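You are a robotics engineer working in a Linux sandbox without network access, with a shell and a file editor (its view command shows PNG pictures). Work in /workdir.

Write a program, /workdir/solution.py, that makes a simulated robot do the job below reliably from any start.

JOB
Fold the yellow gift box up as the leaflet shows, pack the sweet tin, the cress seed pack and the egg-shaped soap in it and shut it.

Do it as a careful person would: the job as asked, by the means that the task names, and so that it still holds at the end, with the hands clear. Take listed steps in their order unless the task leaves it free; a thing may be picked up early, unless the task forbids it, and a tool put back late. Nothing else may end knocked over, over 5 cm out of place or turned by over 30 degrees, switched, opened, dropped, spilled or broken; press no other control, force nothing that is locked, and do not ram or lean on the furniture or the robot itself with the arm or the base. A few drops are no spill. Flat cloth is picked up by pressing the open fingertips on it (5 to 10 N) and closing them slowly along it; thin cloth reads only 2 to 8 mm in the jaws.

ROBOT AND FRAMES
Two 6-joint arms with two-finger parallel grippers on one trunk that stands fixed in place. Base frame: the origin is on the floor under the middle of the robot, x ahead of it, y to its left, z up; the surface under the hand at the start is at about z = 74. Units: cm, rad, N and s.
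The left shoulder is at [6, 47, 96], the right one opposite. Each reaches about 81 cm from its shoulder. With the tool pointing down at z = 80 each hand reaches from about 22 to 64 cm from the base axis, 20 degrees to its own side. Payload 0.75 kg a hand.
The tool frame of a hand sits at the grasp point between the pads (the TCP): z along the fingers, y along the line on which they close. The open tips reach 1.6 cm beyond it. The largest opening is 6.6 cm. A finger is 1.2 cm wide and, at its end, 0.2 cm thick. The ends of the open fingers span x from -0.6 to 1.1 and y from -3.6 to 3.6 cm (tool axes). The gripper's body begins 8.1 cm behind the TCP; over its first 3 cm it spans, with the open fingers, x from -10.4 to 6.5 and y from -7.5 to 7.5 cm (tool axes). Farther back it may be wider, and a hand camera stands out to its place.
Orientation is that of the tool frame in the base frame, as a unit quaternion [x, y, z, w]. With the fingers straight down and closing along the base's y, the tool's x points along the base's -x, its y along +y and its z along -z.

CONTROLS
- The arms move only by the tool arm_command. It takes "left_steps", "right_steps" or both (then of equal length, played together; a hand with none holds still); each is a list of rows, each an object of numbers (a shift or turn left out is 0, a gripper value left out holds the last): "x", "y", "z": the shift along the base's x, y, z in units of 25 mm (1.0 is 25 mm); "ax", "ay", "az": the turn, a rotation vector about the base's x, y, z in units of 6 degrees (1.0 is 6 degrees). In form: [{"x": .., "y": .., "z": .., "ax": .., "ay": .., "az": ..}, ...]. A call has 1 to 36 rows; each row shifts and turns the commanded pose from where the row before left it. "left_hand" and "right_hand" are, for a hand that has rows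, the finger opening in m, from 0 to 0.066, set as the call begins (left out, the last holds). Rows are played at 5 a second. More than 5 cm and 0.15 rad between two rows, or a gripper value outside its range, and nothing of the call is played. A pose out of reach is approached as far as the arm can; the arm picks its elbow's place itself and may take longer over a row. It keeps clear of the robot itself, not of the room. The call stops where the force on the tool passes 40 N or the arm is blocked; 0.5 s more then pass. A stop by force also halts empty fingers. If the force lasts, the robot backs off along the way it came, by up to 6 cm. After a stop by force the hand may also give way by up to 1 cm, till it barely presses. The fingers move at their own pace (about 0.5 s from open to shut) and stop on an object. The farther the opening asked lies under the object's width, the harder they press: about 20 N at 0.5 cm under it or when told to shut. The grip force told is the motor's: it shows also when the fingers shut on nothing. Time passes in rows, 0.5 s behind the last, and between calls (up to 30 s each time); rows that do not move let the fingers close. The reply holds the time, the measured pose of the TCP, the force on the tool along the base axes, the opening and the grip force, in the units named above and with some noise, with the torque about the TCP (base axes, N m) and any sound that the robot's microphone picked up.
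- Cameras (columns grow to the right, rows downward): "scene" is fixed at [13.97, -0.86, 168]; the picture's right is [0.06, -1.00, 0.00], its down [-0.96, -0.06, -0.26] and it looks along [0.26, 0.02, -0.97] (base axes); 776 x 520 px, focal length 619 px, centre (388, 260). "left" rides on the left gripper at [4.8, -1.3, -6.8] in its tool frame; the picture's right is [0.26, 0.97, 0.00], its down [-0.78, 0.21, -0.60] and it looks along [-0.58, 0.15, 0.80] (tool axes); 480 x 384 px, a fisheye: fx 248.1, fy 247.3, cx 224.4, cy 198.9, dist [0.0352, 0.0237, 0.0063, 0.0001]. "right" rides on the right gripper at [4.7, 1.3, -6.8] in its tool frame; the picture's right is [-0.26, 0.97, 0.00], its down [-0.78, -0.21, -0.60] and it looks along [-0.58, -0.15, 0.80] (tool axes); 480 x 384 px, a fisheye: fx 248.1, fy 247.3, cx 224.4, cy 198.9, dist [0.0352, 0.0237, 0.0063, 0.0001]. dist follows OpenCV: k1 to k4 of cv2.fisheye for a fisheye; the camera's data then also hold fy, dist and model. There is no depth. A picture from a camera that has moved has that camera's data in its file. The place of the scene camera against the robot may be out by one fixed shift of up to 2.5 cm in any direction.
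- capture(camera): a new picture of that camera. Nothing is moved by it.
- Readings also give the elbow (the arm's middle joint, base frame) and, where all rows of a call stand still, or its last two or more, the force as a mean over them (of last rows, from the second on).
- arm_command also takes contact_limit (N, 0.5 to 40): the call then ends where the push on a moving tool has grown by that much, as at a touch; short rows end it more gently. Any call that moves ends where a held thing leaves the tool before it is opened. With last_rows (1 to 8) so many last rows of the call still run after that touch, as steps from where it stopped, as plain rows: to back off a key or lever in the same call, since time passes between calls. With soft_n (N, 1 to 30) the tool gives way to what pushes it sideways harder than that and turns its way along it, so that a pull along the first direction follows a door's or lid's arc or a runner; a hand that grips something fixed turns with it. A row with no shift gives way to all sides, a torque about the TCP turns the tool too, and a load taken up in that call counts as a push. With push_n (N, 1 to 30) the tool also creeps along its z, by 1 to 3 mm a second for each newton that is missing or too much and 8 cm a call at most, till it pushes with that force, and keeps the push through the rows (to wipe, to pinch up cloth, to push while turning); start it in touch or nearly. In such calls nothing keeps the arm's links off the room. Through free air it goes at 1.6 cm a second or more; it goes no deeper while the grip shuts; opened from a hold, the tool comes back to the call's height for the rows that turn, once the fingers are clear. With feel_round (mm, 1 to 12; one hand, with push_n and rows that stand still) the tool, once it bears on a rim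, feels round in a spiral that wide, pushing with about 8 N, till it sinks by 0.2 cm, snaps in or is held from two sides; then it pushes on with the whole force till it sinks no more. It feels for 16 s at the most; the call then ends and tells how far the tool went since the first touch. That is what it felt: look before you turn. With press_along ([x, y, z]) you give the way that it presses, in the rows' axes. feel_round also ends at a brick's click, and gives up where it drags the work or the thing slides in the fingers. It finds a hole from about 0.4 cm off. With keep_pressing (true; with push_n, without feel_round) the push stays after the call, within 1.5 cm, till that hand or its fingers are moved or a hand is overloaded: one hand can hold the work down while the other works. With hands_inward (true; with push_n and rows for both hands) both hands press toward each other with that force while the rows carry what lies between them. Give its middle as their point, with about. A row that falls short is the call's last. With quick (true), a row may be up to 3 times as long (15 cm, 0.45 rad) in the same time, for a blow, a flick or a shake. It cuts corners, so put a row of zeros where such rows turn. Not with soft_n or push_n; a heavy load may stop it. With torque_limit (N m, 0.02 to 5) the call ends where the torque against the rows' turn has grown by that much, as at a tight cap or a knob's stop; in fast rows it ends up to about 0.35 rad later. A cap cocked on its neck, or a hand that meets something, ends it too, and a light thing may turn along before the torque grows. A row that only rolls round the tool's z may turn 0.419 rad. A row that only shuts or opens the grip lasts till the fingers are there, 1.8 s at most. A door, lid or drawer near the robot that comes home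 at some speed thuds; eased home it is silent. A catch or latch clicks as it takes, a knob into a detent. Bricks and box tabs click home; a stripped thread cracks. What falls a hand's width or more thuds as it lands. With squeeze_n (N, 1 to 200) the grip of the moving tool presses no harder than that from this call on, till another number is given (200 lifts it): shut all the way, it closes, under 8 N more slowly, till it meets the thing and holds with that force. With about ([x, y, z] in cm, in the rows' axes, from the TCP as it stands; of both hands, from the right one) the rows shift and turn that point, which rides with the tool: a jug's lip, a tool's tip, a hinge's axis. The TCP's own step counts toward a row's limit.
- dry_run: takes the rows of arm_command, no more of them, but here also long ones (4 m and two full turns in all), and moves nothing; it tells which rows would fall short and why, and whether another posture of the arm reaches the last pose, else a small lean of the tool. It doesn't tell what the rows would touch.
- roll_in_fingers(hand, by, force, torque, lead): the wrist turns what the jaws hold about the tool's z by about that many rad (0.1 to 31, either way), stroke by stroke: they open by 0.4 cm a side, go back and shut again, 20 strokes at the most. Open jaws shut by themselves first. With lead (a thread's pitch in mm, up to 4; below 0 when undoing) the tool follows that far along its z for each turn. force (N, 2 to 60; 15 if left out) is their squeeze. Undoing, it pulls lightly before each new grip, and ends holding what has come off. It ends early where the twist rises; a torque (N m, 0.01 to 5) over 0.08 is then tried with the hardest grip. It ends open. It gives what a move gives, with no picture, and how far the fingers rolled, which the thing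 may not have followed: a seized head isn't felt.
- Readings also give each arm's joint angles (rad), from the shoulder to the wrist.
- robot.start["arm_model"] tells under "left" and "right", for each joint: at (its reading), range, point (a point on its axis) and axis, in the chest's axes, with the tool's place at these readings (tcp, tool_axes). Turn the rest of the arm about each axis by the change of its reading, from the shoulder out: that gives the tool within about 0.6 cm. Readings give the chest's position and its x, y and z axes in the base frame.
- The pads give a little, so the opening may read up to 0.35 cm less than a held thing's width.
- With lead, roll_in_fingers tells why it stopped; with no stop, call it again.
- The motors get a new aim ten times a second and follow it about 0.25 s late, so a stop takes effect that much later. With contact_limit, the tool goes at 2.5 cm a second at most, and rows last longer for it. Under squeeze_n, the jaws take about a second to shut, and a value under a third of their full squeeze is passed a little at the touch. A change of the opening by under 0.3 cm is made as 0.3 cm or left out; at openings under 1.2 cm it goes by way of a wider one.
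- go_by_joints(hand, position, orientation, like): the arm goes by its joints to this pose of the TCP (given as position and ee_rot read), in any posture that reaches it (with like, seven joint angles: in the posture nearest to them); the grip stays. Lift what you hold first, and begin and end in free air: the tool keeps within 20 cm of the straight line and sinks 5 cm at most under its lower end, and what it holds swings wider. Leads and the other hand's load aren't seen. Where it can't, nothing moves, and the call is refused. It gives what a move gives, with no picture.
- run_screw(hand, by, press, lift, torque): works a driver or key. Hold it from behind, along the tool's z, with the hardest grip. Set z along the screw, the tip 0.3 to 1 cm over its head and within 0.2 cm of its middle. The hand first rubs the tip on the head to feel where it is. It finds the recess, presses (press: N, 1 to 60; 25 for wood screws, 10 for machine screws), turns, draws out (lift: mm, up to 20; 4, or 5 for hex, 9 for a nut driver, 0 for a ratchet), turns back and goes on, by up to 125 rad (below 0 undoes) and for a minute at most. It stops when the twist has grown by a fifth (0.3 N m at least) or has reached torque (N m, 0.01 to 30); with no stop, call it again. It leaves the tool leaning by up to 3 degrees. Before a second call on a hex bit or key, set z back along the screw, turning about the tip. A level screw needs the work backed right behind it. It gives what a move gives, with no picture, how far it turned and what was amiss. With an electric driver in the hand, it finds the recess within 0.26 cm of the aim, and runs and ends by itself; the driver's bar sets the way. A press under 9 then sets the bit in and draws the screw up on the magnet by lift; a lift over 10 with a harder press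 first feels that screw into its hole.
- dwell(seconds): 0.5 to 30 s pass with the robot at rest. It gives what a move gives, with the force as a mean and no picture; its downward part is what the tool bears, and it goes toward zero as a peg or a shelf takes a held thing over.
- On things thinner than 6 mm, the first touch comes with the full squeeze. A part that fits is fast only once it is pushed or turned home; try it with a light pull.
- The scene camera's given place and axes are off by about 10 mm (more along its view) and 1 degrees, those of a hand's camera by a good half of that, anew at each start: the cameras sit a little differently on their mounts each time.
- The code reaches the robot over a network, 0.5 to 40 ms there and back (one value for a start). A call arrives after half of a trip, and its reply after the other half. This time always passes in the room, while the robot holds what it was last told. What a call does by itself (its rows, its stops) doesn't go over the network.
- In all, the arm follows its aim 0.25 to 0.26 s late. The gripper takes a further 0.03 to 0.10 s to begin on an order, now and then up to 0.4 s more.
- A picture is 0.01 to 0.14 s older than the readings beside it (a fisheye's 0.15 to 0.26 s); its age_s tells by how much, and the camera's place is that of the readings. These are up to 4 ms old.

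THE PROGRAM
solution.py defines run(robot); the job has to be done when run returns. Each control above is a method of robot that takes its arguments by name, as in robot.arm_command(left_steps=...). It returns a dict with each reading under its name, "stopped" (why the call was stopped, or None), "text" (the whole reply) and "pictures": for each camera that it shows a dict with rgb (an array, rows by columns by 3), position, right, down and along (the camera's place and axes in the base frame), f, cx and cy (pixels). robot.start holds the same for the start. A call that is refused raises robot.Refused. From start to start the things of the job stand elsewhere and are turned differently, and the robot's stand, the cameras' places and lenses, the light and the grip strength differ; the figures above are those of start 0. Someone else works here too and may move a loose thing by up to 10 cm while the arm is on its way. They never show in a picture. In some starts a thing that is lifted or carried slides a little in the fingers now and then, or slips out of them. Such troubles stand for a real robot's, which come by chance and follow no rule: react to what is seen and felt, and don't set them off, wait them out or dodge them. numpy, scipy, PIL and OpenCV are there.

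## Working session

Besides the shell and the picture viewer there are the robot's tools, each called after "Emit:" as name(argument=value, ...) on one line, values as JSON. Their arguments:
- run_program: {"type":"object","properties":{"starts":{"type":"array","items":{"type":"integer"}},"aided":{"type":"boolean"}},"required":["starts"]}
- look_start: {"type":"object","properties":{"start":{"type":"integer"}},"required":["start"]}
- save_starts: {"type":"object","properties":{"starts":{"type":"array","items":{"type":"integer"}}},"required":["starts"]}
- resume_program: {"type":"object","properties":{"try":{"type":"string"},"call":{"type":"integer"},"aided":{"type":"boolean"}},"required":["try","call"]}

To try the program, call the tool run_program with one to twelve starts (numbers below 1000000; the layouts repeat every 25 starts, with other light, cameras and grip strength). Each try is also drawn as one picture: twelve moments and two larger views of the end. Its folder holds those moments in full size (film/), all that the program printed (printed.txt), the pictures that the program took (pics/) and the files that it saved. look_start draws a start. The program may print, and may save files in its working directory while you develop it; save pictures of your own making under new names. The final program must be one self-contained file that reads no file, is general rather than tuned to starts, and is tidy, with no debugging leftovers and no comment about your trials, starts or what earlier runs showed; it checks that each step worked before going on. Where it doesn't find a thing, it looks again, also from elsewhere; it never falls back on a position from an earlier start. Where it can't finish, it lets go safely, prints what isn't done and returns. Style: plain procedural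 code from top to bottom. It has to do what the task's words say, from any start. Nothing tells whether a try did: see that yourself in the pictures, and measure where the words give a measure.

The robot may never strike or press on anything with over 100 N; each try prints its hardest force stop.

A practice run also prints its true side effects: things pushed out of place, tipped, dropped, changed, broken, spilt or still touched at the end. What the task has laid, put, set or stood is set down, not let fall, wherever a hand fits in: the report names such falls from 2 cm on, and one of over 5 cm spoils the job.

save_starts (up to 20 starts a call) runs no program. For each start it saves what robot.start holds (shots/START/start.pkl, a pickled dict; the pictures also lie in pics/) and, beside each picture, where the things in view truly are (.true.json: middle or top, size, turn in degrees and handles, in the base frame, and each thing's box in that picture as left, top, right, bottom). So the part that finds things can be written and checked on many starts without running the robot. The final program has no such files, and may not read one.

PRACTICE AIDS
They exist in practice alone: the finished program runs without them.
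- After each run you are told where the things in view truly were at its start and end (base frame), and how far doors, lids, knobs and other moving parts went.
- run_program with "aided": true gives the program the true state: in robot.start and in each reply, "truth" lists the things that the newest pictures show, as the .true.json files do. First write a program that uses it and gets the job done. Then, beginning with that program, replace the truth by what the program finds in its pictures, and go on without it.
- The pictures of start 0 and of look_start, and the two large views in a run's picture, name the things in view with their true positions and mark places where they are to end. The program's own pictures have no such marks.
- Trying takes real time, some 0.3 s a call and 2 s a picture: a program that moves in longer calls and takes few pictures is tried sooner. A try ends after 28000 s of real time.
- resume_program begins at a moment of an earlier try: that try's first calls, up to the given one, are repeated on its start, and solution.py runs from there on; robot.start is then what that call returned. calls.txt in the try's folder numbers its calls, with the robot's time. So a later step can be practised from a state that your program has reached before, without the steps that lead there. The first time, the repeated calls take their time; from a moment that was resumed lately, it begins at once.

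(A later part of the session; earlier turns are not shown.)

```bash
cd /workdir && cat final/c_fold.py
```

```text
# ---------------------------------------------------------------- poses at the box

CARD_WIDTHS = {1: (0.03, 0.24), 2: (0.17, 0.7), 3: (0.3, 1.1)}  # layers -> what the jaws read


def tip(place, tool, across=0):
    """The pose that puts the fingertips' middle, or the point this far across from it, at a place of the box frame."""
    return BOX.origin + BOX.axes @ (place - tool @ (FINGERTIP + across * Y)), BOX.axes @ tool


def finger(tool, opening, toward):
    """How far across the fingertip that lies toward this direction is."""
    return opening / 2 * np.sign(tool[:, 1] @ toward)


def fingertips(side):
    place, tool = measured(side)
    return (place + tool @ FINGERTIP - BOX.origin) @ BOX.axes


def lag(side):
    return np.linalg.norm(measured(side)[0] - ARMS[side].aim[0])


def lean(side, tilt, back=0, camera=-Y):
    """A tool that leans out to this side and back toward the robot, its camera on the given side."""
    return frame(np.array([-side * sind(tilt) * cosd(back), sind(back), -cosd(tilt) * cosd(back)]), camera)


def from_side(side, tilt):
    """Jaws closing along v, the camera underneath."""
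    return lean(side, tilt, camera=side * X)


def from_side_over(side, tilt):
    """Jaws closing along v, the camera on top."""
    return lean(side, tilt, camera=-side * X)


def stand_by(side):
    """Wait beside the box, with the hand's camera on it."""
    place = np.array([max(BOX.origin[0], 30), -side * max(25 - side * BOX.origin[1], 24), TABLE + 16.5])
    travel(side, *[(place, turn(Z, -90) @ from_side(side, 8))] * 3, grip=OPEN)


def pinch(side, layers=1):
    """Shut the jaws; tells whether they hold that much card."""
    move(side, *[ARMS[side].aim] * 3, grip=0, squeeze_n=200)
    least, most = CARD_WIDTHS[layers]
    return least < width(side) < most


def unload(side):
    if ARMS[side].load.any():
        move(side, load=0)


def let_go(side, opening, distance=7):
    unload(side)
    pose = ARMS[side].aim
    move(side, pose, pose, backed(pose, distance), grip=opening)


def take_along(side, origin, axes):
    """The pose in which this hand has brought the box to a new place."""
    change = axes @ BOX.axes.T
    place, tool = ARMS[side].aim
    goal = origin + change @ (place - BOX.origin), change @ tool
    BOX.origin, BOX.axes = origin, axes
    return goal


def bear_down(side, force):
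    """Lower the hand until the box that it holds stands on the table, and keep it pressed there."""
    arm = ARMS[side]
    for _ in range(6):
        before = measured(side)[0][2]
        move(side, shifted(arm.aim, -0.25 * Z), load=-force * Z)
        arm.aim = shifted(arm.aim, (measured(side)[0] - arm.aim[0]) * Z)
        if before - arm.aim[0][2] < 0.15:
            return


def slide_box(holder, x, y, yaw):
    """Slide the held box to where the other hand works best, and hold it down there."""
    move(holder, take_along(holder, np.array([x, y, TABLE]), turn(Z, yaw)), step=1, load=0)
    bear_down(holder, 5)
    require(width(holder) > CARD_WIDTHS[1][0], f"the {NAME[holder]} hand has lost the box")
    stand_by(-holder)
    locate(-holder)


def rock_box(holder, angle, edge):
    """Tip the held box about the line u = holder * edge, so that its other side rises."""
    pivot, change = BOX.origin + holder * edge * BOX.axes[:, 0], turn(BOX.axes[:, 1], holder * angle)
    move(holder, take_along(holder, pivot + change @ (BOX.origin - pivot), change @ BOX.axes), step=0.6, load=0)


def panel_grip(name, folds, place, slant):
    """A pinch from the right at this place of a panel, slanted within the panel's plane."""
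    origin, axes = panel_frames(folds)[name]
    along = np.array([-cosd(slant), -sind(slant), 0])
    return tip(origin + axes @ [*place, 0], axes @ frame(along, np.cross(Z, along)))


# ---------------------------------------------------------------- folding

def press(side, pose, opening, force):
    travel(side, shifted(pose, 6 * Z), shifted(pose, 0.8 * Z), grip=opening)
    move(side, pose, step=0.4)
    move(side, load=-force * Z)


def lift_off(side):
    unload(side)
    move(side, shifted(ARMS[side].aim, 3 * Z))
    stand_by(side)


def drag_blank(origin, yaw):
    """Slide the flat blank with a fingertip on each back ear that is in reach; it takes two to turn it."""
    def on_ear(side, shift, spin):
        place = BOX.origin + shift + turn(Z, spin) @ BOX.axes @ [side * 10, 7.2, 0.35]
        away = (place - shoulder(side)) * [1, 1, 0]
        tilt = np.interp(np.linalg.norm(away), [46, 64], [3, 30])
        tool = frame(sind(tilt) * unit(away) - cosd(tilt) * Z, -X)
        return place - tool @ FINGERTIP, tool

    hands = [side for side in (LEFT, RIGHT) if feasible(side, on_ear(side, 0, 0))]
    require(hands, "the blank is out of reach")
    for side in hands:
        press(side, on_ear(side, 0, 0), 0, 6)
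    shift, spin = origin - BOX.origin, yaw - heading(BOX.axes[:, 0])
    if len(hands) == 1:
        shift, spin = 0.7 * shift, 0
    shares = np.linspace(0, 1, int(min(6 + np.linalg.norm(shift) + abs(spin) / 4, 36)))
    paths = {side: [on_ear(side, share * shift, share * spin) for share in shares] for side in hands}
    send(paths, {side: 3 * unit(path[-1][0] - path[0][0]) - 6 * Z for side, path in paths.items()})
    BOX.origin, BOX.axes = BOX.origin + shift, turn(Z, spin) @ BOX.axes
    for side in hands:
        lift_off(side)


def hold_blank():
    """Draw the blank to the middle, square to the robot, and hold it down with the left hand."""
    goal = np.array([28.5, -6, TABLE])
    stand_by(LEFT)
    stand_by(RIGHT)
    for _ in range(8):
        locate(LEFT, RIGHT)
        if np.linalg.norm(BOX.origin - goal) > 3 or abs(heading(BOX.axes[:, 0]) + 90) > 6:
            drag_blank(goal, -90)
            continue
        press(LEFT, tip((-4, 7.2, 0.4), from_side(LEFT, 38)), OPEN, 13)
        locate(RIGHT)
        if np.linalg.norm(fingertips(LEFT)[:2] - [-4, 7.2]) < 1:
            return
        lift_off(LEFT)
    require(False, "the blank won't slide into place")


def pry_back_ear(tilt, depth):
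    """Press a fingertip against the right back ear's edge and bend the ear up off the table."""
    def at(u, w, opening):
        return tip((u, 7.2, w), tool, finger(tool, opening, X))

    tool = lean(RIGHT, tilt)
    for push in (11, 9, 13):
        travel(RIGHT, at(13.8, 2, OPEN), at(13.42, 0.8, OPEN), grip=OPEN, load=0)
        move(RIGHT, at(13.42, -depth, OPEN), step=0.4)
        move(RIGHT, at(13.42, -depth, OPEN), at(12.85, 0.1 - depth, 5), grip=5, load=-push * BOX.axes[:, 0])
        move(RIGHT, at(12.8, 0.7, 5), step=0.4)
        if lag(RIGHT) < 0.8:  # the edge still bears the push, so it has risen with the finger
            break
    for u, w in ((12.75, 0.9), (12.7, 1.1), (12.6, 1.3)):
        move(RIGHT, *[at(u, w, 5)] * 3)
    move(RIGHT, at(12.3, 2.1, 5), at(11.4, 3.2, 5), step=0.4)
    move(RIGHT, at(13.5, 3.2, 5), at(14, 4, 5), at(14, 7, 5), step=1.2, load=0)


def back_ear_grip(wall):
    ear = np.interp(wall, [0, 40, 75, 93], [52, 50, 18, -5])
    return panel_grip("right back ear", {"back": wall, "right back ear": ear}, (10, 7.2), 35)


def grip_back_ear():
    """Pry at the ear until it stands up far enough for a finger to pass under it, and pinch it."""
    def under(u, w):
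        tool = BOX.axes.T @ back_ear_grip(0)[1]
        return tip((u, 7.2, w), tool, finger(tool, 3, -Z))

    for _ in range(8):
        hold_blank()
        for tilt, depth in ((4, 0.15), (7, 0.15), (3, 0.25), (5, 0.4)):
            pry_back_ear(tilt, depth)
            BOX.folds["right back ear"] = 15
            stand_by(RIGHT)
            locate(RIGHT)
            travel(RIGHT, under(14, 5), under(14, 1.2), grip=3)
            move(RIGHT, under(13.8, 0.6), under(12, 0.6), step=0.5)
            if lag(RIGHT) < 0.7:
                move(RIGHT, under(10.7, 0.6), step=0.5)
                move(RIGHT, back_ear_grip(0), grip=0)
                if pinch(RIGHT):
                    return
            let_go(RIGHT, 3, 6)
        lift_off(LEFT)
    require(False, "the back ear won't lift off the table")


def raise_back_wall():
    """The right hand turns the wall up by its ear; the left takes it over and holds the box by it."""
    def wall_grip():
        return tip((-6.6, 5.11, 3.3), from_side(LEFT, 62))

    grip_back_ear()
    unload(LEFT)
    travel(LEFT, tip((-4, 7.2, 3), from_side(LEFT, 38)), tip((-11, 6, 7), from_side(LEFT, 38)),
           backed(wall_grip(), 10), grip=5)
    move(RIGHT, *map(back_ear_grip, np.linspace(0, 93, 16)), step=1)
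    bear_down(RIGHT, 2)
    move(LEFT, backed(wall_grip(), 8), wall_grip(), step=1.5)
    require(pinch(LEFT), "the left hand missed the back wall")
    let_go(RIGHT, 3)
    BOX.folds.update({"back": 90, "lid": 0, "right back ear": 3})
    stand_by(RIGHT)
    locate(RIGHT)


def lift_front_wall():
    """Tip the box to get round the right front ear, and turn the wall up by it."""
    def ear_grip(wall, ear=None):
        ear = np.interp(wall, [0, 40, 70, 95], [38, 30, 5, -8]) if ear is None else ear
        return panel_grip("right front ear", {"front": wall, "right front ear": ear}, (10, -7.6), -23)

    for rock in (10, 12, 14):
        slide_box(LEFT, 39, 1, -78)
        rock_box(LEFT, rock, 15)
        travel(RIGHT, *[shifted(ear_grip(0), BOX.axes @ gap) for gap in ((7, 0, 4), (4, 0, -0.3))], grip=OPEN)
        move(RIGHT, ear_grip(0), step=1)
        caught = pinch(RIGHT)
        if caught:
            move(RIGHT, *map(ear_grip, np.linspace(0, 100, 17)), step=1)
            move(RIGHT, ear_grip(100, 0), ear_grip(90, 0), ear_grip(80, 0))
            BOX.folds["front"] = 50
        let_go(RIGHT, 5, 6)
        rock_box(LEFT, -rock, 15)
        bear_down(LEFT, 5)
        stand_by(RIGHT)
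        locate(RIGHT)
        if caught:
            return
    require(False, "the front ear can't be gripped")


def crease_front_wall():
    """Push the wall far over, so that it springs back to upright."""
    def pushing(angle):
        v, w = (-5.1 * cosd(angle), 5.1 * sind(angle) - 0.9) if angle < 90 else (-4.2 * cosd(angle), 4.2 * sind(angle))
        lead = np.interp(angle, [40, 90, 125, 150], [-0.6, 0.6, 0.9, 0])
        return tip((2.3, v - 5.11 + lead, w + 0.15), lean(RIGHT, 12, 14, camera=X))

    travel(RIGHT, shifted(pushing(35), 5 * Z), pushing(30), grip=0)
    move(RIGHT, *map(pushing, np.linspace(30, 147, 24)), step=1.5)
    for force in range(6, 31, 3):
        move(RIGHT, *[pushing(152)] * 3, load=-force * Z)
        _, v, w = fingertips(RIGHT)
        angle = heading([-5.11 - v, w - 0.25])
        if angle > 156:
            break
    require(152 < angle < 172, "the front wall didn't fold over")
    wait(4)
    unload(RIGHT)
    move(RIGHT, *map(pushing, np.linspace(140, 50, 8)), shifted(pushing(50), 4 * Z))
    BOX.folds.update({"front": 88, "left front ear": -15, "right front ear": -15})
    stand_by(RIGHT)


def crease_flap(side, hinge, outward, inward, tool, start, radius, give=0, squeeze_at=0.0, opening=0):
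    """Sweep a flap round its hinge, which yields by `give`, then squeeze it against the panel it hangs on.

    Tells whether the jaws felt the folded flap.
    """
    pushing = finger(tool, 6, inward)

    def sweeping(angle):
        ahead = radius * sind(angle) - 0.3 * cosd(angle) + np.interp(angle, [0, 30, 110], [0, give, 0])
        return tip(hinge + (radius * cosd(angle) + 0.3 * sind(angle)) * outward + ahead * inward, tool, pushing)

    travel(side, backed(sweeping(start), 6), sweeping(start), grip=6)
    move(side, *map(sweeping, np.linspace(start, 125, 16)), step=1)
    move(side, tip(hinge - 1.9 * outward + 0.11 * inward + squeeze_at, tool), step=0.6)
    move(side, *[ARMS[side].aim] * 3, grip=opening)
    least, most = CARD_WIDTHS[2]
    caught = least < width(side) < most + opening and LINK.reply[NAME[side] + "_finger_force"] > 0.3
    let_go(side, OPEN)
    return caught


def fold_ear(side, wall):
    """Crease an ear of the front or back wall, so that it stays square to that wall."""
    name = f"{NAME[side]} {wall} ear"
    for _ in range(3):
        if wall == "back":
            caught = crease_flap(side, (side * 8.34, 5.11, 3.2), side * X, -Y, from_side(side, 64), -8, 3.6)
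        else:
            caught = crease_flap(side, (side * 8.34, -5.11, 1.4), side * X, Y, from_side(side, 50), -48, 4.0,
                                 squeeze_at=0.4 * Z)
        if caught:
            BOX.folds[name] = 93
        stand_by(side)
        locate(side)
        if caught:
            return
    require(False, f"the {name} won't fold in")


def raise_side_wall(side):
    """Tip the box, slip the fingers under the flat side and swing it upright."""
    rock, edge = (7, 15) if side == RIGHT else (9, 8.7)
    tool = lean(side, 49)

    def under(angle, opening):
        place = (side * (7.71 + 10.65 * cosd(angle)), -0.3, 10.65 * sind(angle) - 2.05)
        return tip(place, tool, finger(tool, opening, Z))

    way_in = [tip((side * u, -0.3, w), tool) for u, w in ((23, 7), (21, 1.3), (17.9, 1.3))]
    rock_box(-side, rock, edge)
    travel(side, *way_in[:2], grip=0)
    move(side, way_in[2], step=1)
    rock_box(-side, -rock, edge)
    move(-side, load=-15 * Z)
    move(side, *[under(angle, 0) for angle in (19, 26, 33)])
    move(side, *[under(angle, 5) for angle in (47, 47, 54, 61)], grip=5)
    move(side, *[on_lining(side, angle, 20, lean(side, tilt), 5)
                 for angle, tilt in ((60, 45), (70, 37), (80, 28), (90, 20))], step=1.5)


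def on_lining(side, wall, bend, tool, opening, lead=0):
    """The inner fingertip on the lining, with the rim's two creases bent by this much in all."""
    own = NAME[side] + " "
    rim = min(0.7 * bend, 90)
    origin, axes = panel_frames({own + "wall": wall, own + "rim": rim, own + "lining": bend - rim})[own + "lining"]
    place = origin + axes @ [side * np.interp(bend, [20, 100, 180], [17.15, 18.05, 17.85]), -0.3, -0.1]
    return tip(place - side * lead * X, tool, finger(tool, opening, Z - side * X))


def roll_side_wall(side):
    """Roll the lining down over the ears."""
    def rolling(bend):
        tool = lean(side, np.interp(bend, [20, 50], [20, 12]), min(31, 0.8 * (bend - 20)))
        return on_lining(side, 90, bend, tool, 5, lead=0.5)

    move(side, *map(rolling, np.linspace(20, 100, 13)), step=1.5)
    for bend, tilt in ((115, 8), (132, 4), (148, 0), (162, 0)):
        opening = 3.7 * sind(bend) + 0.6
        move(side, on_lining(side, 90, bend, lean(side, tilt, 31), opening), grip=opening, step=1)


def lock_side_wall(side):
    """Pinch wall and lining and tilt the jaws inward, stroke by stroke: that works the tab down into the floor."""
    def astride(tilt):
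        return tip(place, lean(side, tilt, 31))

    clicks, place = LINK.clicks, (side * 8.2, -0.3, 2.3)
    for _ in range(6):
        move(side, *[astride(0)] * 3, grip=0)
        jammed = width(side) > 0.65  # the tab stands on the floor, short of its slot; tilting outward lifts it
        for tilt in (7, 14, 7, 0) * jammed + (-4, -8, -11):
            move(side, *[astride(tilt)] * 2, load=-8 * Z)
        unload(side)
        move(side, grip=1.3)
        place = (side * 8.2, 0.4, 2.6)
        move(side, astride(0), step=0.5)
        if LINK.clicks > clicks:
            break
    require(LINK.clicks > clicks, f"the {NAME[side]} wall's tab didn't click home")
    for part in ("wall", "rim", "lining", "front ear", "back ear"):
        BOX.folds[f"{NAME[side]} {part}"] = 90
        BOX.locked.add(f"{NAME[side]} {part}")
    move(side, astride(0), tip((side * 8.4, -2.3, 7), lean(side, 4, 31)), grip=3)
    stand_by(side)


def side_wall_grip(side):
    """A pinch on this wall that leans as far from the lid as the trunk allows, or None."""
    tools = lean(side, 0, 35), lean(side, 0, 26), lean(side, 0, 6, camera=Y)
    grips = (tip((side * 8.3, -2.7, 3.4), tool) for tool in tools)
    return next((grip for grip in grips if feasible(side, grip)), None)


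def hold_side_wall(side):
    """Take hold of the box by this finished side wall."""
    for _ in range(3):
        locate(side)
        grip = side_wall_grip(side)
        require(grip, "the box is out of reach")
        above = shifted(backed(grip, 1.5), 3 * Z)
        travel(side, shifted(backed(above, 3), side * 9 * BOX.axes[:, 0]), grip=3.5)
        travel(side, above, step=2)
        move(side, grip, step=1)
        if lag(side) < 0.9 and pinch(side, 3):
            return
        let_go(side, 3.5)
        stand_by(side)
    require(False, f"the {NAME[side]} wall can't be gripped")


def fold_right_side():
    """Ears in, wall up and lining over, while the left hand holds the back wall."""
    locate(RIGHT)
    fold_ear(RIGHT, "back")
    fold_ear(RIGHT, "front")
    slide_box(LEFT, 38, 0, -85)
    raise_side_wall(RIGHT)
    roll_side_wall(RIGHT)
    lock_side_wall(RIGHT)


def fold_left_side():
    """The same on the left, while the right hand holds the finished wall."""
    hold_side_wall(RIGHT)
    let_go(LEFT, 5, 10)
    stand_by(LEFT)
    locate(LEFT)
    slide_box(RIGHT, 38, 1, -92)
    fold_ear(LEFT, "back")
    slide_box(RIGHT, 39, -1, -102)
    fold_ear(LEFT, "front")
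    slide_box(RIGHT, 38, -3, -95)
    raise_side_wall(LEFT)
    roll_side_wall(LEFT)
    lock_side_wall(LEFT)
    let_go(RIGHT, 3)
    stand_by(RIGHT)
    BOX.folds.update(front=89, back=90)
    BOX.locked.update(("front", "back"))
```

```bash
cd /workdir && cat final/d_pack.py final/z_run.py final/dev.py final/x2.py mk2.py dv.py t48.py
```

```text
# ---------------------------------------------------------------- the three things

def thing_grip(place, yaw, slope):
    """Level jaws round a thing on the table, closing along the heading yaw, the tool sloping across that."""
    tool = turn(Z, yaw - 90) @ turn(Y, -slope) @ DOWN
    return np.array([*place[:2], TABLE + 0.6]) - tool @ [0.3, 0, 1.4], tool


def plan_carry(side, name, goal, goal_yaws, slopes, most_askew):
    """The easiest row of poses from a grip on the thing to the goal, or None."""
    x, y, facing = PLACES[name]
    across, along = THINGS[name]
    others = [place[:2] for other, place in PLACES.items() if other != name]
    options = []
    for skew, slope in itertools.product(range(0, 360, 10), slopes):
        yaw, askew = facing + skew, abs((skew + 90) % 180 - 90) * (along > across)
        over_corners = name == "cress seed pack" and 20 < askew < 80
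        if askew <= most_askew and not over_corners and feasible(side, thing_grip((x, y), yaw, slope)):
            fingers = [[x, y] + apart * turn(Z, yaw)[:2, 0] for apart in (3.8, -3.8)]
            crowded = sum(max(0, 4.5 - np.linalg.norm(place - other)) for place in fingers for other in others)
            options += [(2 * askew + 100 * crowded + 0.1 * abs(swing) + 15 * slopes.index(slope), yaw, swing, slope)
                        for goal_yaw in goal_yaws for swing in (goal_yaw - yaw) % 360 - np.array([0, 360])]
    for _, yaw, swing, slope in sorted(options):
        way = np.linspace([x, y, yaw], [*goal[:2], yaw + swing], 13)
        poses = [thing_grip(step[:2], step[2], slope) for step in way]
        if all(feasible(side, pose) for pose in poses[::-1]):
            return poses
    return None


def pick_up(side, name, plan):
    """Grip the thing, after a last look from close by. Returns the poses to carry it along, or None."""
    for _ in range(3):
        poses, expected = plan(), PLACES[name]
        if not poses:
            return None
        hover = backed(poses[0], 7)
        travel(side, raised(ARMS[side].aim, 9), raised(hover, 11), hover, hover, hover, grip=OPEN, squeeze_n=200)
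        if not any(spot_thing(look(camera), name) for camera in (side, SCENE)):
            return None
        if np.linalg.norm(PLACES[name][:2] - expected[:2]) < 1.5:
            break
    poses = plan()
    if not poses:
        return None
    travel(side, backed(poses[0], 6))
    move(side, shifted(poses[0], 2.5 * Z), poses[0], step=1.2)
    if measured(side)[0][2] < poses[0][0][2] + 0.6:
        move(side, *[poses[0]] * 6, grip=0, squeeze_n=15)
        if THINGS[name][0] - 0.6 < width(side) < THINGS[name][1] + 0.4:
            ARMS[side].carrying = True
            return poses
    move(side, poses[0], poses[0], shifted(poses[0], 6 * Z), grip=OPEN)
    return None


def carry(side, *goals, **options):
    """Move with a thing in the jaws; tells whether it is still there."""
    if ARMS[side].carrying:
        move(side, *goals, **options)
    ARMS[side].carrying &= width(side) > 2.5
    return ARMS[side].carrying


def shift_plan(side, name, goal):
    return plan_carry(side, name, goal, range(0, 360, 15), (30, 40, 15, -30, 48), 90)


def hand_over_place(name):
    """A place within both hands' reach that is neither on the box's floor nor near another thing."""
    places = [np.array([x, y, TABLE]) for x in range(33, 54) for y in range(-10, 11)]
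    free = [place for place in places if (abs((place - BOX.origin) @ BOX.axes) > [12, 8.5, 1]).any()
            and all(np.linalg.norm(place[:2] - PLACES[other][:2]) > 9 for other in PLACES if other != name)]
    return min(free, key=lambda place: max(np.linalg.norm(place - shoulder(side)) for side in (LEFT, RIGHT)))


def set_aside(name):
    """Put a thing out of the way on the right, where the right hand can fetch it for packing."""
    spots = [np.array([x, y]) for y in (-46, -56) for x in (36, 45, 54)]
    for _ in range(8):
        find_thing(name)
        free = [spot for spot in spots
                if all(np.linalg.norm(spot - PLACES[other][:2]) > 7.5 for other in PLACES if other != name)]
        if min(np.linalg.norm(spot - PLACES[name][:2]) for spot in free) < 3:
            return
        side, goal = (RIGHT, free[0]) if shift_plan(RIGHT, name, free[0]) else (LEFT, hand_over_place(name))
        poses = pick_up(side, name, lambda: shift_plan(side, name, goal))
        if poses and carry(side, *[shifted(pose, 2.8 * Z) for pose in poses], step=2.5):
            down = shifted(poses[-1], 0.3 * Z)
            if carry(side, down, step=1):
                ARMS[side].carrying = False
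                move(side, down, down, shifted(down, 5 * Z), grip=OPEN)
        rest(side)
    require(False, f"the {name} can't be set aside")


def in_box(name):
    u, v, _ = ([*PLACES[name][:2], TABLE] - BOX.origin) @ BOX.axes
    return abs(u) < 7 and abs(v) < 4


def centre_box():
    """Find the open box and, if it has been moved, slide it back to where the hands work on it."""
    goal, axes = np.array([37.5, -2.5, TABLE]), turn(Z, -96)
    locate(LEFT)
    if np.linalg.norm(BOX.origin - goal) < 3.5 and np.linalg.norm(turn_between(BOX.axes, axes)) < 12:
        return
    side = LEFT if side_wall_grip(LEFT) else RIGHT
    if not ARMS[side].carrying:
        hold_side_wall(side)
        move(side, take_along(side, goal, axes), step=1)
        let_go(side, 3)
        stand_by(side)
        locate(LEFT)


def pack(name, u, v, back, tilt):
    """Set a thing down on the box's floor at (u, v), the hand leaning clear of the lid and the side wall."""
    def plan():
        return plan_carry(RIGHT, name, tip((26, 5, 0), level)[0], [heading(BOX.axes[:, 0]) - 25], (-back,), 10)

    level = lean(RIGHT, 0, back, camera=Y)
    tool = turn(Y, -tilt) @ level
    for _ in range(6):
        centre_box()
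        find_thing(name)
        if in_box(name):
            return
        if not plan():
            set_aside(name)
        poses = pick_up(RIGHT, name, plan)
        if poses and carry(RIGHT, *[shifted(pose, 2.8 * Z) for pose in poses], step=2.5):
            centre_box()
            down = tip((u, v, 0.72 + abs(sind(tilt)) * THINGS[name][0] / 2), tool)
            if (carry(RIGHT, tip((16, v - 3, 7.0), level), raised(backed(down, 5), 9), step=2.5)
                    and carry(RIGHT, backed(down, 2), down, step=1)):
                ARMS[RIGHT].carrying = False
                move(RIGHT, down, down, backed(down, 8), grip=width(RIGHT) + 0.7, step=1, squeeze_n=200)
        move(RIGHT, raised(ARMS[RIGHT].aim, 9), tip((20, -1, 9), level))
        stand_by(RIGHT)
    require(False, f"the {name} can't be packed")


# ---------------------------------------------------------------- the lid

LID_HINGE = np.array([0, 5.11, 5.28])
LID_LENGTH = 9.97


def up_lid(angle):
    """The way from hinge to tip of a lid that is turned by this angle from upright."""
    return cosd(angle) * Z - sind(angle) * Y


def fold_wing(side, height, give):
    """Crease one of the lid's wings, this far up from the lid's hinge."""
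    name, tool = NAME[side] + " wing", from_side_over(side, 65)
    for _ in range(3):
        hinge = LID_HINGE + side * 7.79 * X + height * up_lid(locate(side)["lid"])
        caught = crease_flap(side, hinge, side * X, -Y, tool, -15, 3.4, give)
        stand_by(side)
        if caught:
            BOX.folds[name] = 92
            return
    require(False, f"the lid's {name} won't fold in")


def fold_lid_flaps():
    """The tuck flap is creased short of square, so that it springs against the front wall and keeps the lid shut."""
    for _ in range(3):
        centre_box()
        grip = tip((-6.3, 5.11, 11.3), from_side_over(LEFT, 65))
        travel(LEFT, backed(grip, 11), grip=5)
        move(LEFT, grip, step=2)
        if pinch(LEFT):
            break
        let_go(LEFT, 5, 12)
        stand_by(LEFT)
    require(width(LEFT) < 1, "the lid can't be gripped")
    locate(RIGHT)
    hinge, tool = LID_HINGE + [1, 0, LID_LENGTH], from_side(RIGHT, 20)
    travel(RIGHT, tip((20, 5, 24), tool))
    creased = any(crease_flap(RIGHT, hinge, Z, -Y, tool, -15, 3.6, opening=1.5) for _ in range(3))
    require(creased, "the tuck flap won't fold in")
    BOX.folds["tuck"] = 77
    travel(RIGHT, tip((20, 5, 21), tool))
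    stand_by(RIGHT)
    fold_wing(RIGHT, 6.2, 0)
    hold_side_wall(RIGHT)
    let_go(LEFT, 5, 10)
    stand_by(LEFT)
    fold_wing(LEFT, 3.8, 1.2)


def on_lid(angle, opening, back):
    """The left hand's rear fingertip on the outside of the lid, the tool leaning back by this angle."""
    tool = turn(X, back) @ from_side(LEFT, 14)
    return tip(LID_HINGE - 0.5 * X + 7.77 * up_lid(angle) + 0.12 * up_lid(angle - 90), tool, finger(tool, opening, Y))


def span(tuck):
    """The opening that holds lid and tuck flap as a V, with the flap folded by this angle."""
    return 4.4 * cosd(tuck / 2) + 0.15


def vee(angle, tuck):
    return on_lid(angle, span(tuck), max(-12, tuck / 2 - 90 + angle))


def grip_lid(angle):
    """Sweep the tuck flap down with the left hand's front finger, until it lies between the jaws with the lid."""
    def sweeping(tuck):
        corner = LID_HINGE - 0.5 * X + LID_LENGTH * up_lid(angle)
        return tip(corner + 3.6 * up_lid(angle + tuck) + 0.3 * up_lid(angle + tuck - 90), tool, finger(tool, 6, -Y))

    tool = turn(X, angle / 2) @ from_side(LEFT, 14)
    travel(LEFT, tip((-16, 3, 22), from_side(LEFT, 20)), backed(sweeping(50), 4), sweeping(50), grip=6)
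    move(LEFT, *map(sweeping, np.linspace(50, 125, 7)), step=1)
    move(LEFT, vee(angle, 138), step=0.6)
    move(LEFT, grip=span(138))


def lower_lid(start):
    """Turn the lid down until the tuck flap is behind the front wall, let the flap out and press the lid home."""
    move(LEFT, *[vee(angle, 138) for angle in np.linspace(start, 72, 8)], step=1)
    for tuck in (122, 108, 95):
        move(LEFT, vee(72, tuck), grip=span(tuck), step=1)
    move(LEFT, on_lid(74, 4, 10), grip=4)
    move(LEFT, on_lid(82, 4, 0), on_lid(90, 4, 0), step=0.6)
    move(LEFT, *[on_lid(90, 4, 0)] * 4, load=-8 * Z)
    lift_off(LEFT)


def shut_lid():
    """Shut the lid, and see that it stays down with the hands off it."""
    slide_box(RIGHT, 38, 7, -95)
    BOX.folds["lid"] = locate(LEFT)["lid"]
    grip_lid(BOX.folds["lid"])
    let_go(RIGHT, 3, 6)
    move(RIGHT, tip((20, -7, 10), lean(RIGHT, 0, 35)))
    stand_by(RIGHT)
    for _ in range(3):
        lower_lid(BOX.folds["lid"])
        wait(5)
        see_lid()
        if BOX.folds["lid"] > 78:
            return
        grip_lid(BOX.folds["lid"])
    require(False, "the lid won't stay shut")


# ---------------------------------------------------------------- the job

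def begin(robot):
    LINK.robot, LINK.reply, LINK.clicks = robot, robot.start, 0
    BOX.origin, BOX.axes, BOX.folds, BOX.locked = np.array([35, 0, TABLE]), np.eye(3), {}, set()
    PLACES.clear()
    for camera in NAME:
        ERRORS[camera], CASTS[camera] = np.zeros(12), []
    for side in (LEFT, RIGHT):
        ARMS[side] = SimpleNamespace(carrying=False)
        resync(side, False)
        ARMS[side].command = reading(side)[0] + 0.9 * Z, DOWN


def prepare():
    rest(LEFT)
    rest(RIGHT)
    calibrate()


def clear_table():
    """The hands need room on both sides of the blank, so the three things wait on the far right."""
    for name in THINGS:
        find_thing(name)
    for name in sorted(THINGS, key=lambda name: PLACES[name][1]):
        set_aside(name)


def pack_all():
    """The places leave the walls free for the lid's wings and tuck flap."""
    pack("sweet tin", 0.2, 2.2, 26, 0)
    pack("cress seed pack", -4.4, -1, 13, -15)
    pack("soap", 4.3, -1, 13, 15)


def withdraw(side):
    """Set down what the hand carries, let go and move clear."""
    arm = ARMS[side]
    while arm.carrying and arm.aim[0][2] > TABLE + 2.3 and lag(side) < 0.8:
        move(side, shifted(arm.aim, -0.5 * Z))
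    arm.carrying = False
    let_go(side, width(side) + 2.5, 8)
    rest(side)


def run(robot):
    to_do = {"finding the blank": prepare,
             "making room on the table": clear_table,
             "raising the back wall": raise_back_wall,
             "raising the front wall": lift_front_wall,
             "creasing the front wall": crease_front_wall,
             "folding the right side": fold_right_side,
             "folding the left side": fold_left_side,
             "packing the three things": pack_all,
             "folding the lid's flaps": fold_lid_flaps,
             "shutting the lid": shut_lid}
    begin(robot)
    try:
        for name, step in list(to_do.items()):
            step()
            del to_do[name]
    except Exception as trouble:
        print(f"Stopped: {trouble}. Not done: {', '.join(to_do)}.")
    for side in (LEFT, RIGHT):
        try:
            withdraw(side)
        except (RuntimeError, robot.Refused) as trouble:
            print(f"The {NAME[side]} hand isn't back at rest: {trouble}.")


# ======== DEV HARNESS
import pickle, traceback, time
np.set_printoptions(precision=2,suppress=True,linewidth=200)
DEV=SimpleNamespace(n=0,log=[],truth={},A={},marks={},out=[],fits=[])
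RESUME=None
def slim(r): return {k:v for k,v in r.items() if k not in('pictures','truth')}
def say(*a): DEV.out.append(' '.join(str(x) for x in (DEV.n,*a)))
class Spy:
    def __init__(s,robot): s.r=robot; s.start=robot.start; s.Refused=robot.Refused
    def __getattr__(s,name):
        def call(**k):
            DEV.n+=1; r=getattr(s.r,name)(**k)
            e=dict(n=DEV.n,who=next((f'{f.name}' for f in traceback.extract_stack()[-2::-1] if f.name not in('send','move','travel','carry','unload','let_go','pinch','<genexpr>')),''),call=name,reply=slim({**LINK.reply,**r}),state=pickle.dumps((BOX,ARMS,ERRORS)))
            if name=='capture':
                p=dict(r['pictures'][k['camera']]); p['rgb']=cv2.imencode('.png',p['rgb'])[1]; e.update(cam=k['camera'],pic=p)
                DEV.truth.update({t['name']:t for t in r.get('truth',[])}); e['truth']=dict(DEV.truth)
            else:
                extra=[l for l in r['text'].split('\n') if l and not l.startswith(('stops so','time','left_','right_','left joints','right joints','chest'))]
                if extra: say('  >>',extra)
            DEV.log.append(e); return r
        return call
def mark(name):
    DEV.marks[name]=(DEV.n,pickle.dumps((DEV.n,vars(BOX),ARMS,ERRORS,slim(LINK.reply),LINK.clicks,globals().get('PLACES')))); say('== mark',name,'t',LINK.reply['time'])
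def run(robot):
    begin(Spy(robot))
    if RESUME:
        DEV.n,b,a,e,LINK.reply,LINK.clicks,pl=pickle.loads(RESUME); vars(BOX).update(b); ARMS.update(a); ERRORS.update(e)
        if pl: PLACES.update(pl)
    try: main()
    except Exception as e: say(traceback.format_exc()); print('FAILED',DEV.n,repr(e)[:150])
    finally:
        pickle.dump(DEV.log,open('log.pkl','wb')); pickle.dump(DEV.marks,open('marks.pkl','wb')); open('out.txt','w').write('\n'.join(DEV.out)+'\n')
SHORT={'front wall':'F','back wall':'B','lid':'lid','tuck flap':'tuck'}
< truncated lines 355-362 >
...(BOX.axes[:,0])
    say(caller(),DEV.fits,'at',BOX.origin[:2].round(1),round(y2),'moved',np.r_[(BOX.origin-o)[:2],y2-y].round(1),*(('ERR',np.r_[BOX.origin[:2]-b['centre'][:2],y2-b['yaw']].round(1),'tilt',b['tilt'],changed(),'seenF%.0f'%r['front'] if 'front' in r and 'front' not in BOX.locked else '') if b else ())); return r
def pinch(side,layers=1): r=_pinch(side,layers); say('pinch',caller(),width(side)); return r
def spot_thing(v,name):
    r=_spot(v,name); t=DEV.truth.get('egg-shaped soap' if name=='soap' else name)
    if r: say('spot',name[:5],NAME[v.camera],PLACES[name].round(1),*(('ERR',(PLACES[name][:2]-t['centre'][:2]).round(1)) if t else ()))
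    elif 'pick_up' in caller(): say('no spot',name)
    return r
_lg=let_go
def let_go(side,*a):
    if 'crease_flap' in caller(): say('squeezed',width(side))
    _lg(side,*a)
_bd=bear_down
def bear_down(side,f): a=fingertips(side); n=DEV.n; _bd(side,f); say('bear',caller(),DEV.n-n,a,fingertips(side))
_un=unload
def unload(side):
    if 'crease_front' in caller(): p=fingertips(side); say('overfold',ARMS[side].load[2],round(heading([-5.11-p[1],p[2]-.25])))
    _un(side)
_sl=see_lid
def see_lid(*h): DEV.fits=[]; _sl(*h); say('see_lid',max(DEV.fits),round(BOX.folds['lid']),changed())
_lag=lag
def lag(side):
    r=_lag(side)
    if 'back_ear' in caller(): say('lag',caller()[:4],round(r,1))
    return r
STAGES=['prepare','clear_table','raise_back_wall','lift_front_wall','crease_front_wall','fold_right_side','fold_left_side','pack_all','fold_lid_flaps','shut_lid']
def main():
    try:
        for s in STAGES[STAGES.index(DEV.skip)+1 if RESUME else 0:]: globals()[s](); mark(s)
        for side in (LEFT,RIGHT): withdraw(side)
    finally:
        for c in NAME: look(c)
        say('END',changed(),'widths',width(LEFT),width(RIGHT))
import sys,pickle,glob
# mk2.py x1[,x2] [run mark]   |  mk2.py final
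src=''.join(open(f).read() for f in sorted(glob.glob('final/[a-e]_*.py'))+['final/z_run.py'])
if sys.argv[1]!='final':
    src+=open('final/dev.py').read()
    if len(sys.argv)>2:
        d=glob.glob("runs/0"+sys.argv[2]+("" if "_" in sys.argv[2] else "_*"))[0]; n,st=pickle.load(open(d+'/marks.pkl','rb'))[sys.argv[3]]
        src+=f"RESUME={st!r}\nDEV.skip={sys.argv[3]!r}\n"; print(d,'call',n)
    for f in sys.argv[1].split(','): src+=open(f'final/{f}.py').read()
open('solution.py','w').write(src.rstrip()+'\n'); compile(src,'s','exec')
import pickle,glob,sys
from solution import *
CASTS.update({c:[] for c in NAME})
def load(d):
    CASTS.update({c:[] for c in NAME})
    L=pickle.load(open(d+'/log.pkl','rb')); M=pickle.load(open(d+'/marks.pkl','rb')); return L,M
def setmark(M,name):
    n,b,a,e,LINK.reply,LINK.clicks,pl=pickle.loads(M[name][1]); vars(BOX).update(b); ARMS.update(a); ERRORS.update(e)
def setstate(e):
    b,a,er=pickle.loads(e['state']); vars(BOX).update(vars(b)); ARMS.update(a); ERRORS.update(er); LINK.reply=e['reply']
def viewof(e):
    LINK.reply=e['reply']; p=dict(e['pic']); p['rgb']=cv2.imdecode(p['rgb'],1); v=make_view({'left':-1,'scene':0,'right':1}[e['cam']],p); v.e=e; return v
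def draw(v,edges=None,match=None,k=1):
    im=cv2.resize(v.lens['rgb'],None,fx=k,fy=k,interpolation=cv2.INTER_CUBIC)
    edges=card_edges(BOX.origin,BOX.axes,BOX.folds) if edges is None else edges
    for P,c in ((project(v,camera_pose(v),edges[:,0]),(0,0,255)),(match.pixels if match else [],(255,0,0))):
        for p in P:
            x,y=np.round((p+.5)*k-.5).astype(int)
            if 0<=x<im.shape[1] and 0<=y<im.shape[0]: im[y,x]=c
    return im
def sheet(ims,cols,f='pics/a.png'):
    h=max(i.shape[0] for i in ims); w=max(i.shape[1] for i in ims); ims=[np.pad(i,((0,h-i.shape[0]),(0,w-i.shape[1]),(0,0))) for i in ims]; ims+=[ims[0]*0]*(-len(ims)%cols)
    cv2.imwrite(f,np.vstack([np.hstack(ims[i:i+cols]) for i in range(0,len(ims),cols)])[...,::-1])
def truepose(T):
    P=lambda n:np.array(T['yellow gift box '+n]['pivot']); b=T['yellow gift box']
    return f"z{b['centre'][2]-74:.1f} tilt{b['tilt']} F{P('front wall')[2]-74:.1f} B{P('back wall')[2]-74:.1f} L{P('left outer wall')[2]-74:.1f} R{P('right outer wall')[2]-74:.1f}"
from dv import *
import json,collections
np.set_printoptions(precision=2,suppress=True,linewidth=200)
D=collections.defaultdict(list); J=[]
def note(v,name,c,tag):
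    P=np.array([(c[0]+a,c[1]+b,75.85) for a in np.arange(-3,3.1,.2) for b in np.arange(-3,3.1,.2) if a*a+b*b<(9 if tag[0]=='s' else 3)]); px=project(v,camera_pose(v),P)
    r,y,b=(sample(i,px) for i in(v.red,v.yellow,v.bright)); m=(r-y>.19) if name[0]!='c' else (r<-.1)&(y>.12)
    if m.sum()>150: D[name].append((np.median(r[m]),np.median(y[m]),*np.median(CASTS[v.camera] or [(0,0)],axis=0),np.median(b[m]),tag))
for d in sorted(glob.glob('shots/*')):
    CASTS.update({c:[] for c in NAME}); ERRORS.update({c:np.zeros(12) for c in NAME}); LINK.reply=pickle.load(open(d+'/start.pkl','rb')); v=make_view(0,LINK.reply['pictures']['scene'])
    for t in json.load(open(d+'/pics/000_scene.true.json'))['things']:
        if 'yellow' not in t['name']: note(v,t['name'],t['centre'],d)
for d in sorted(glob.glob('runs/05[479]_*')):
    L,M=load(d); cs=collections.defaultdict(list)
    for e in L:
        if e['call']=='capture' and (e['n']<M['clear_table'][0] or M.get('fold_left_side',(9999,))[0]<e['n']<M.get('pack_all',(9999,))[0]):
            setstate(e); v=viewof(e); cs[v.camera].append(np.median(CASTS[v.camera] or [(0,0)],axis=0))
            if e['n']>M['prepare'][0]:
                for n,t in e['truth'].items():
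                    if 'yellow' not in n: note(v,n,t['centre'],f'{d[5:]} {e["n"]} {e["cam"]}')
    J.append([np.ptp(cs[c],axis=0) for c in NAME])
print('cast range within a start',np.mean(J,0).ravel(),np.max(J,0).ravel())
for n,l in D.items():
    a=np.array([x[:5] for x in l]); q=[0,1,10,50,90,99,100]; print(n,len(a))
    for k,f in(('warm',[1,1,0,0,0]),('warm raw',[1,1,1,1,0]),('magenta',[1,-1,0,0,0]),('magenta raw',[1,-1,1,-1,0])) if n[0]!='c' else (('red',[1,0,0,0,0]),('yellow',[0,1,0,0,0])):
        x=a@f; print('  ',k,np.percentile(x,q),l[x.argmin()][5],'|',l[x.argmax()][5])
```

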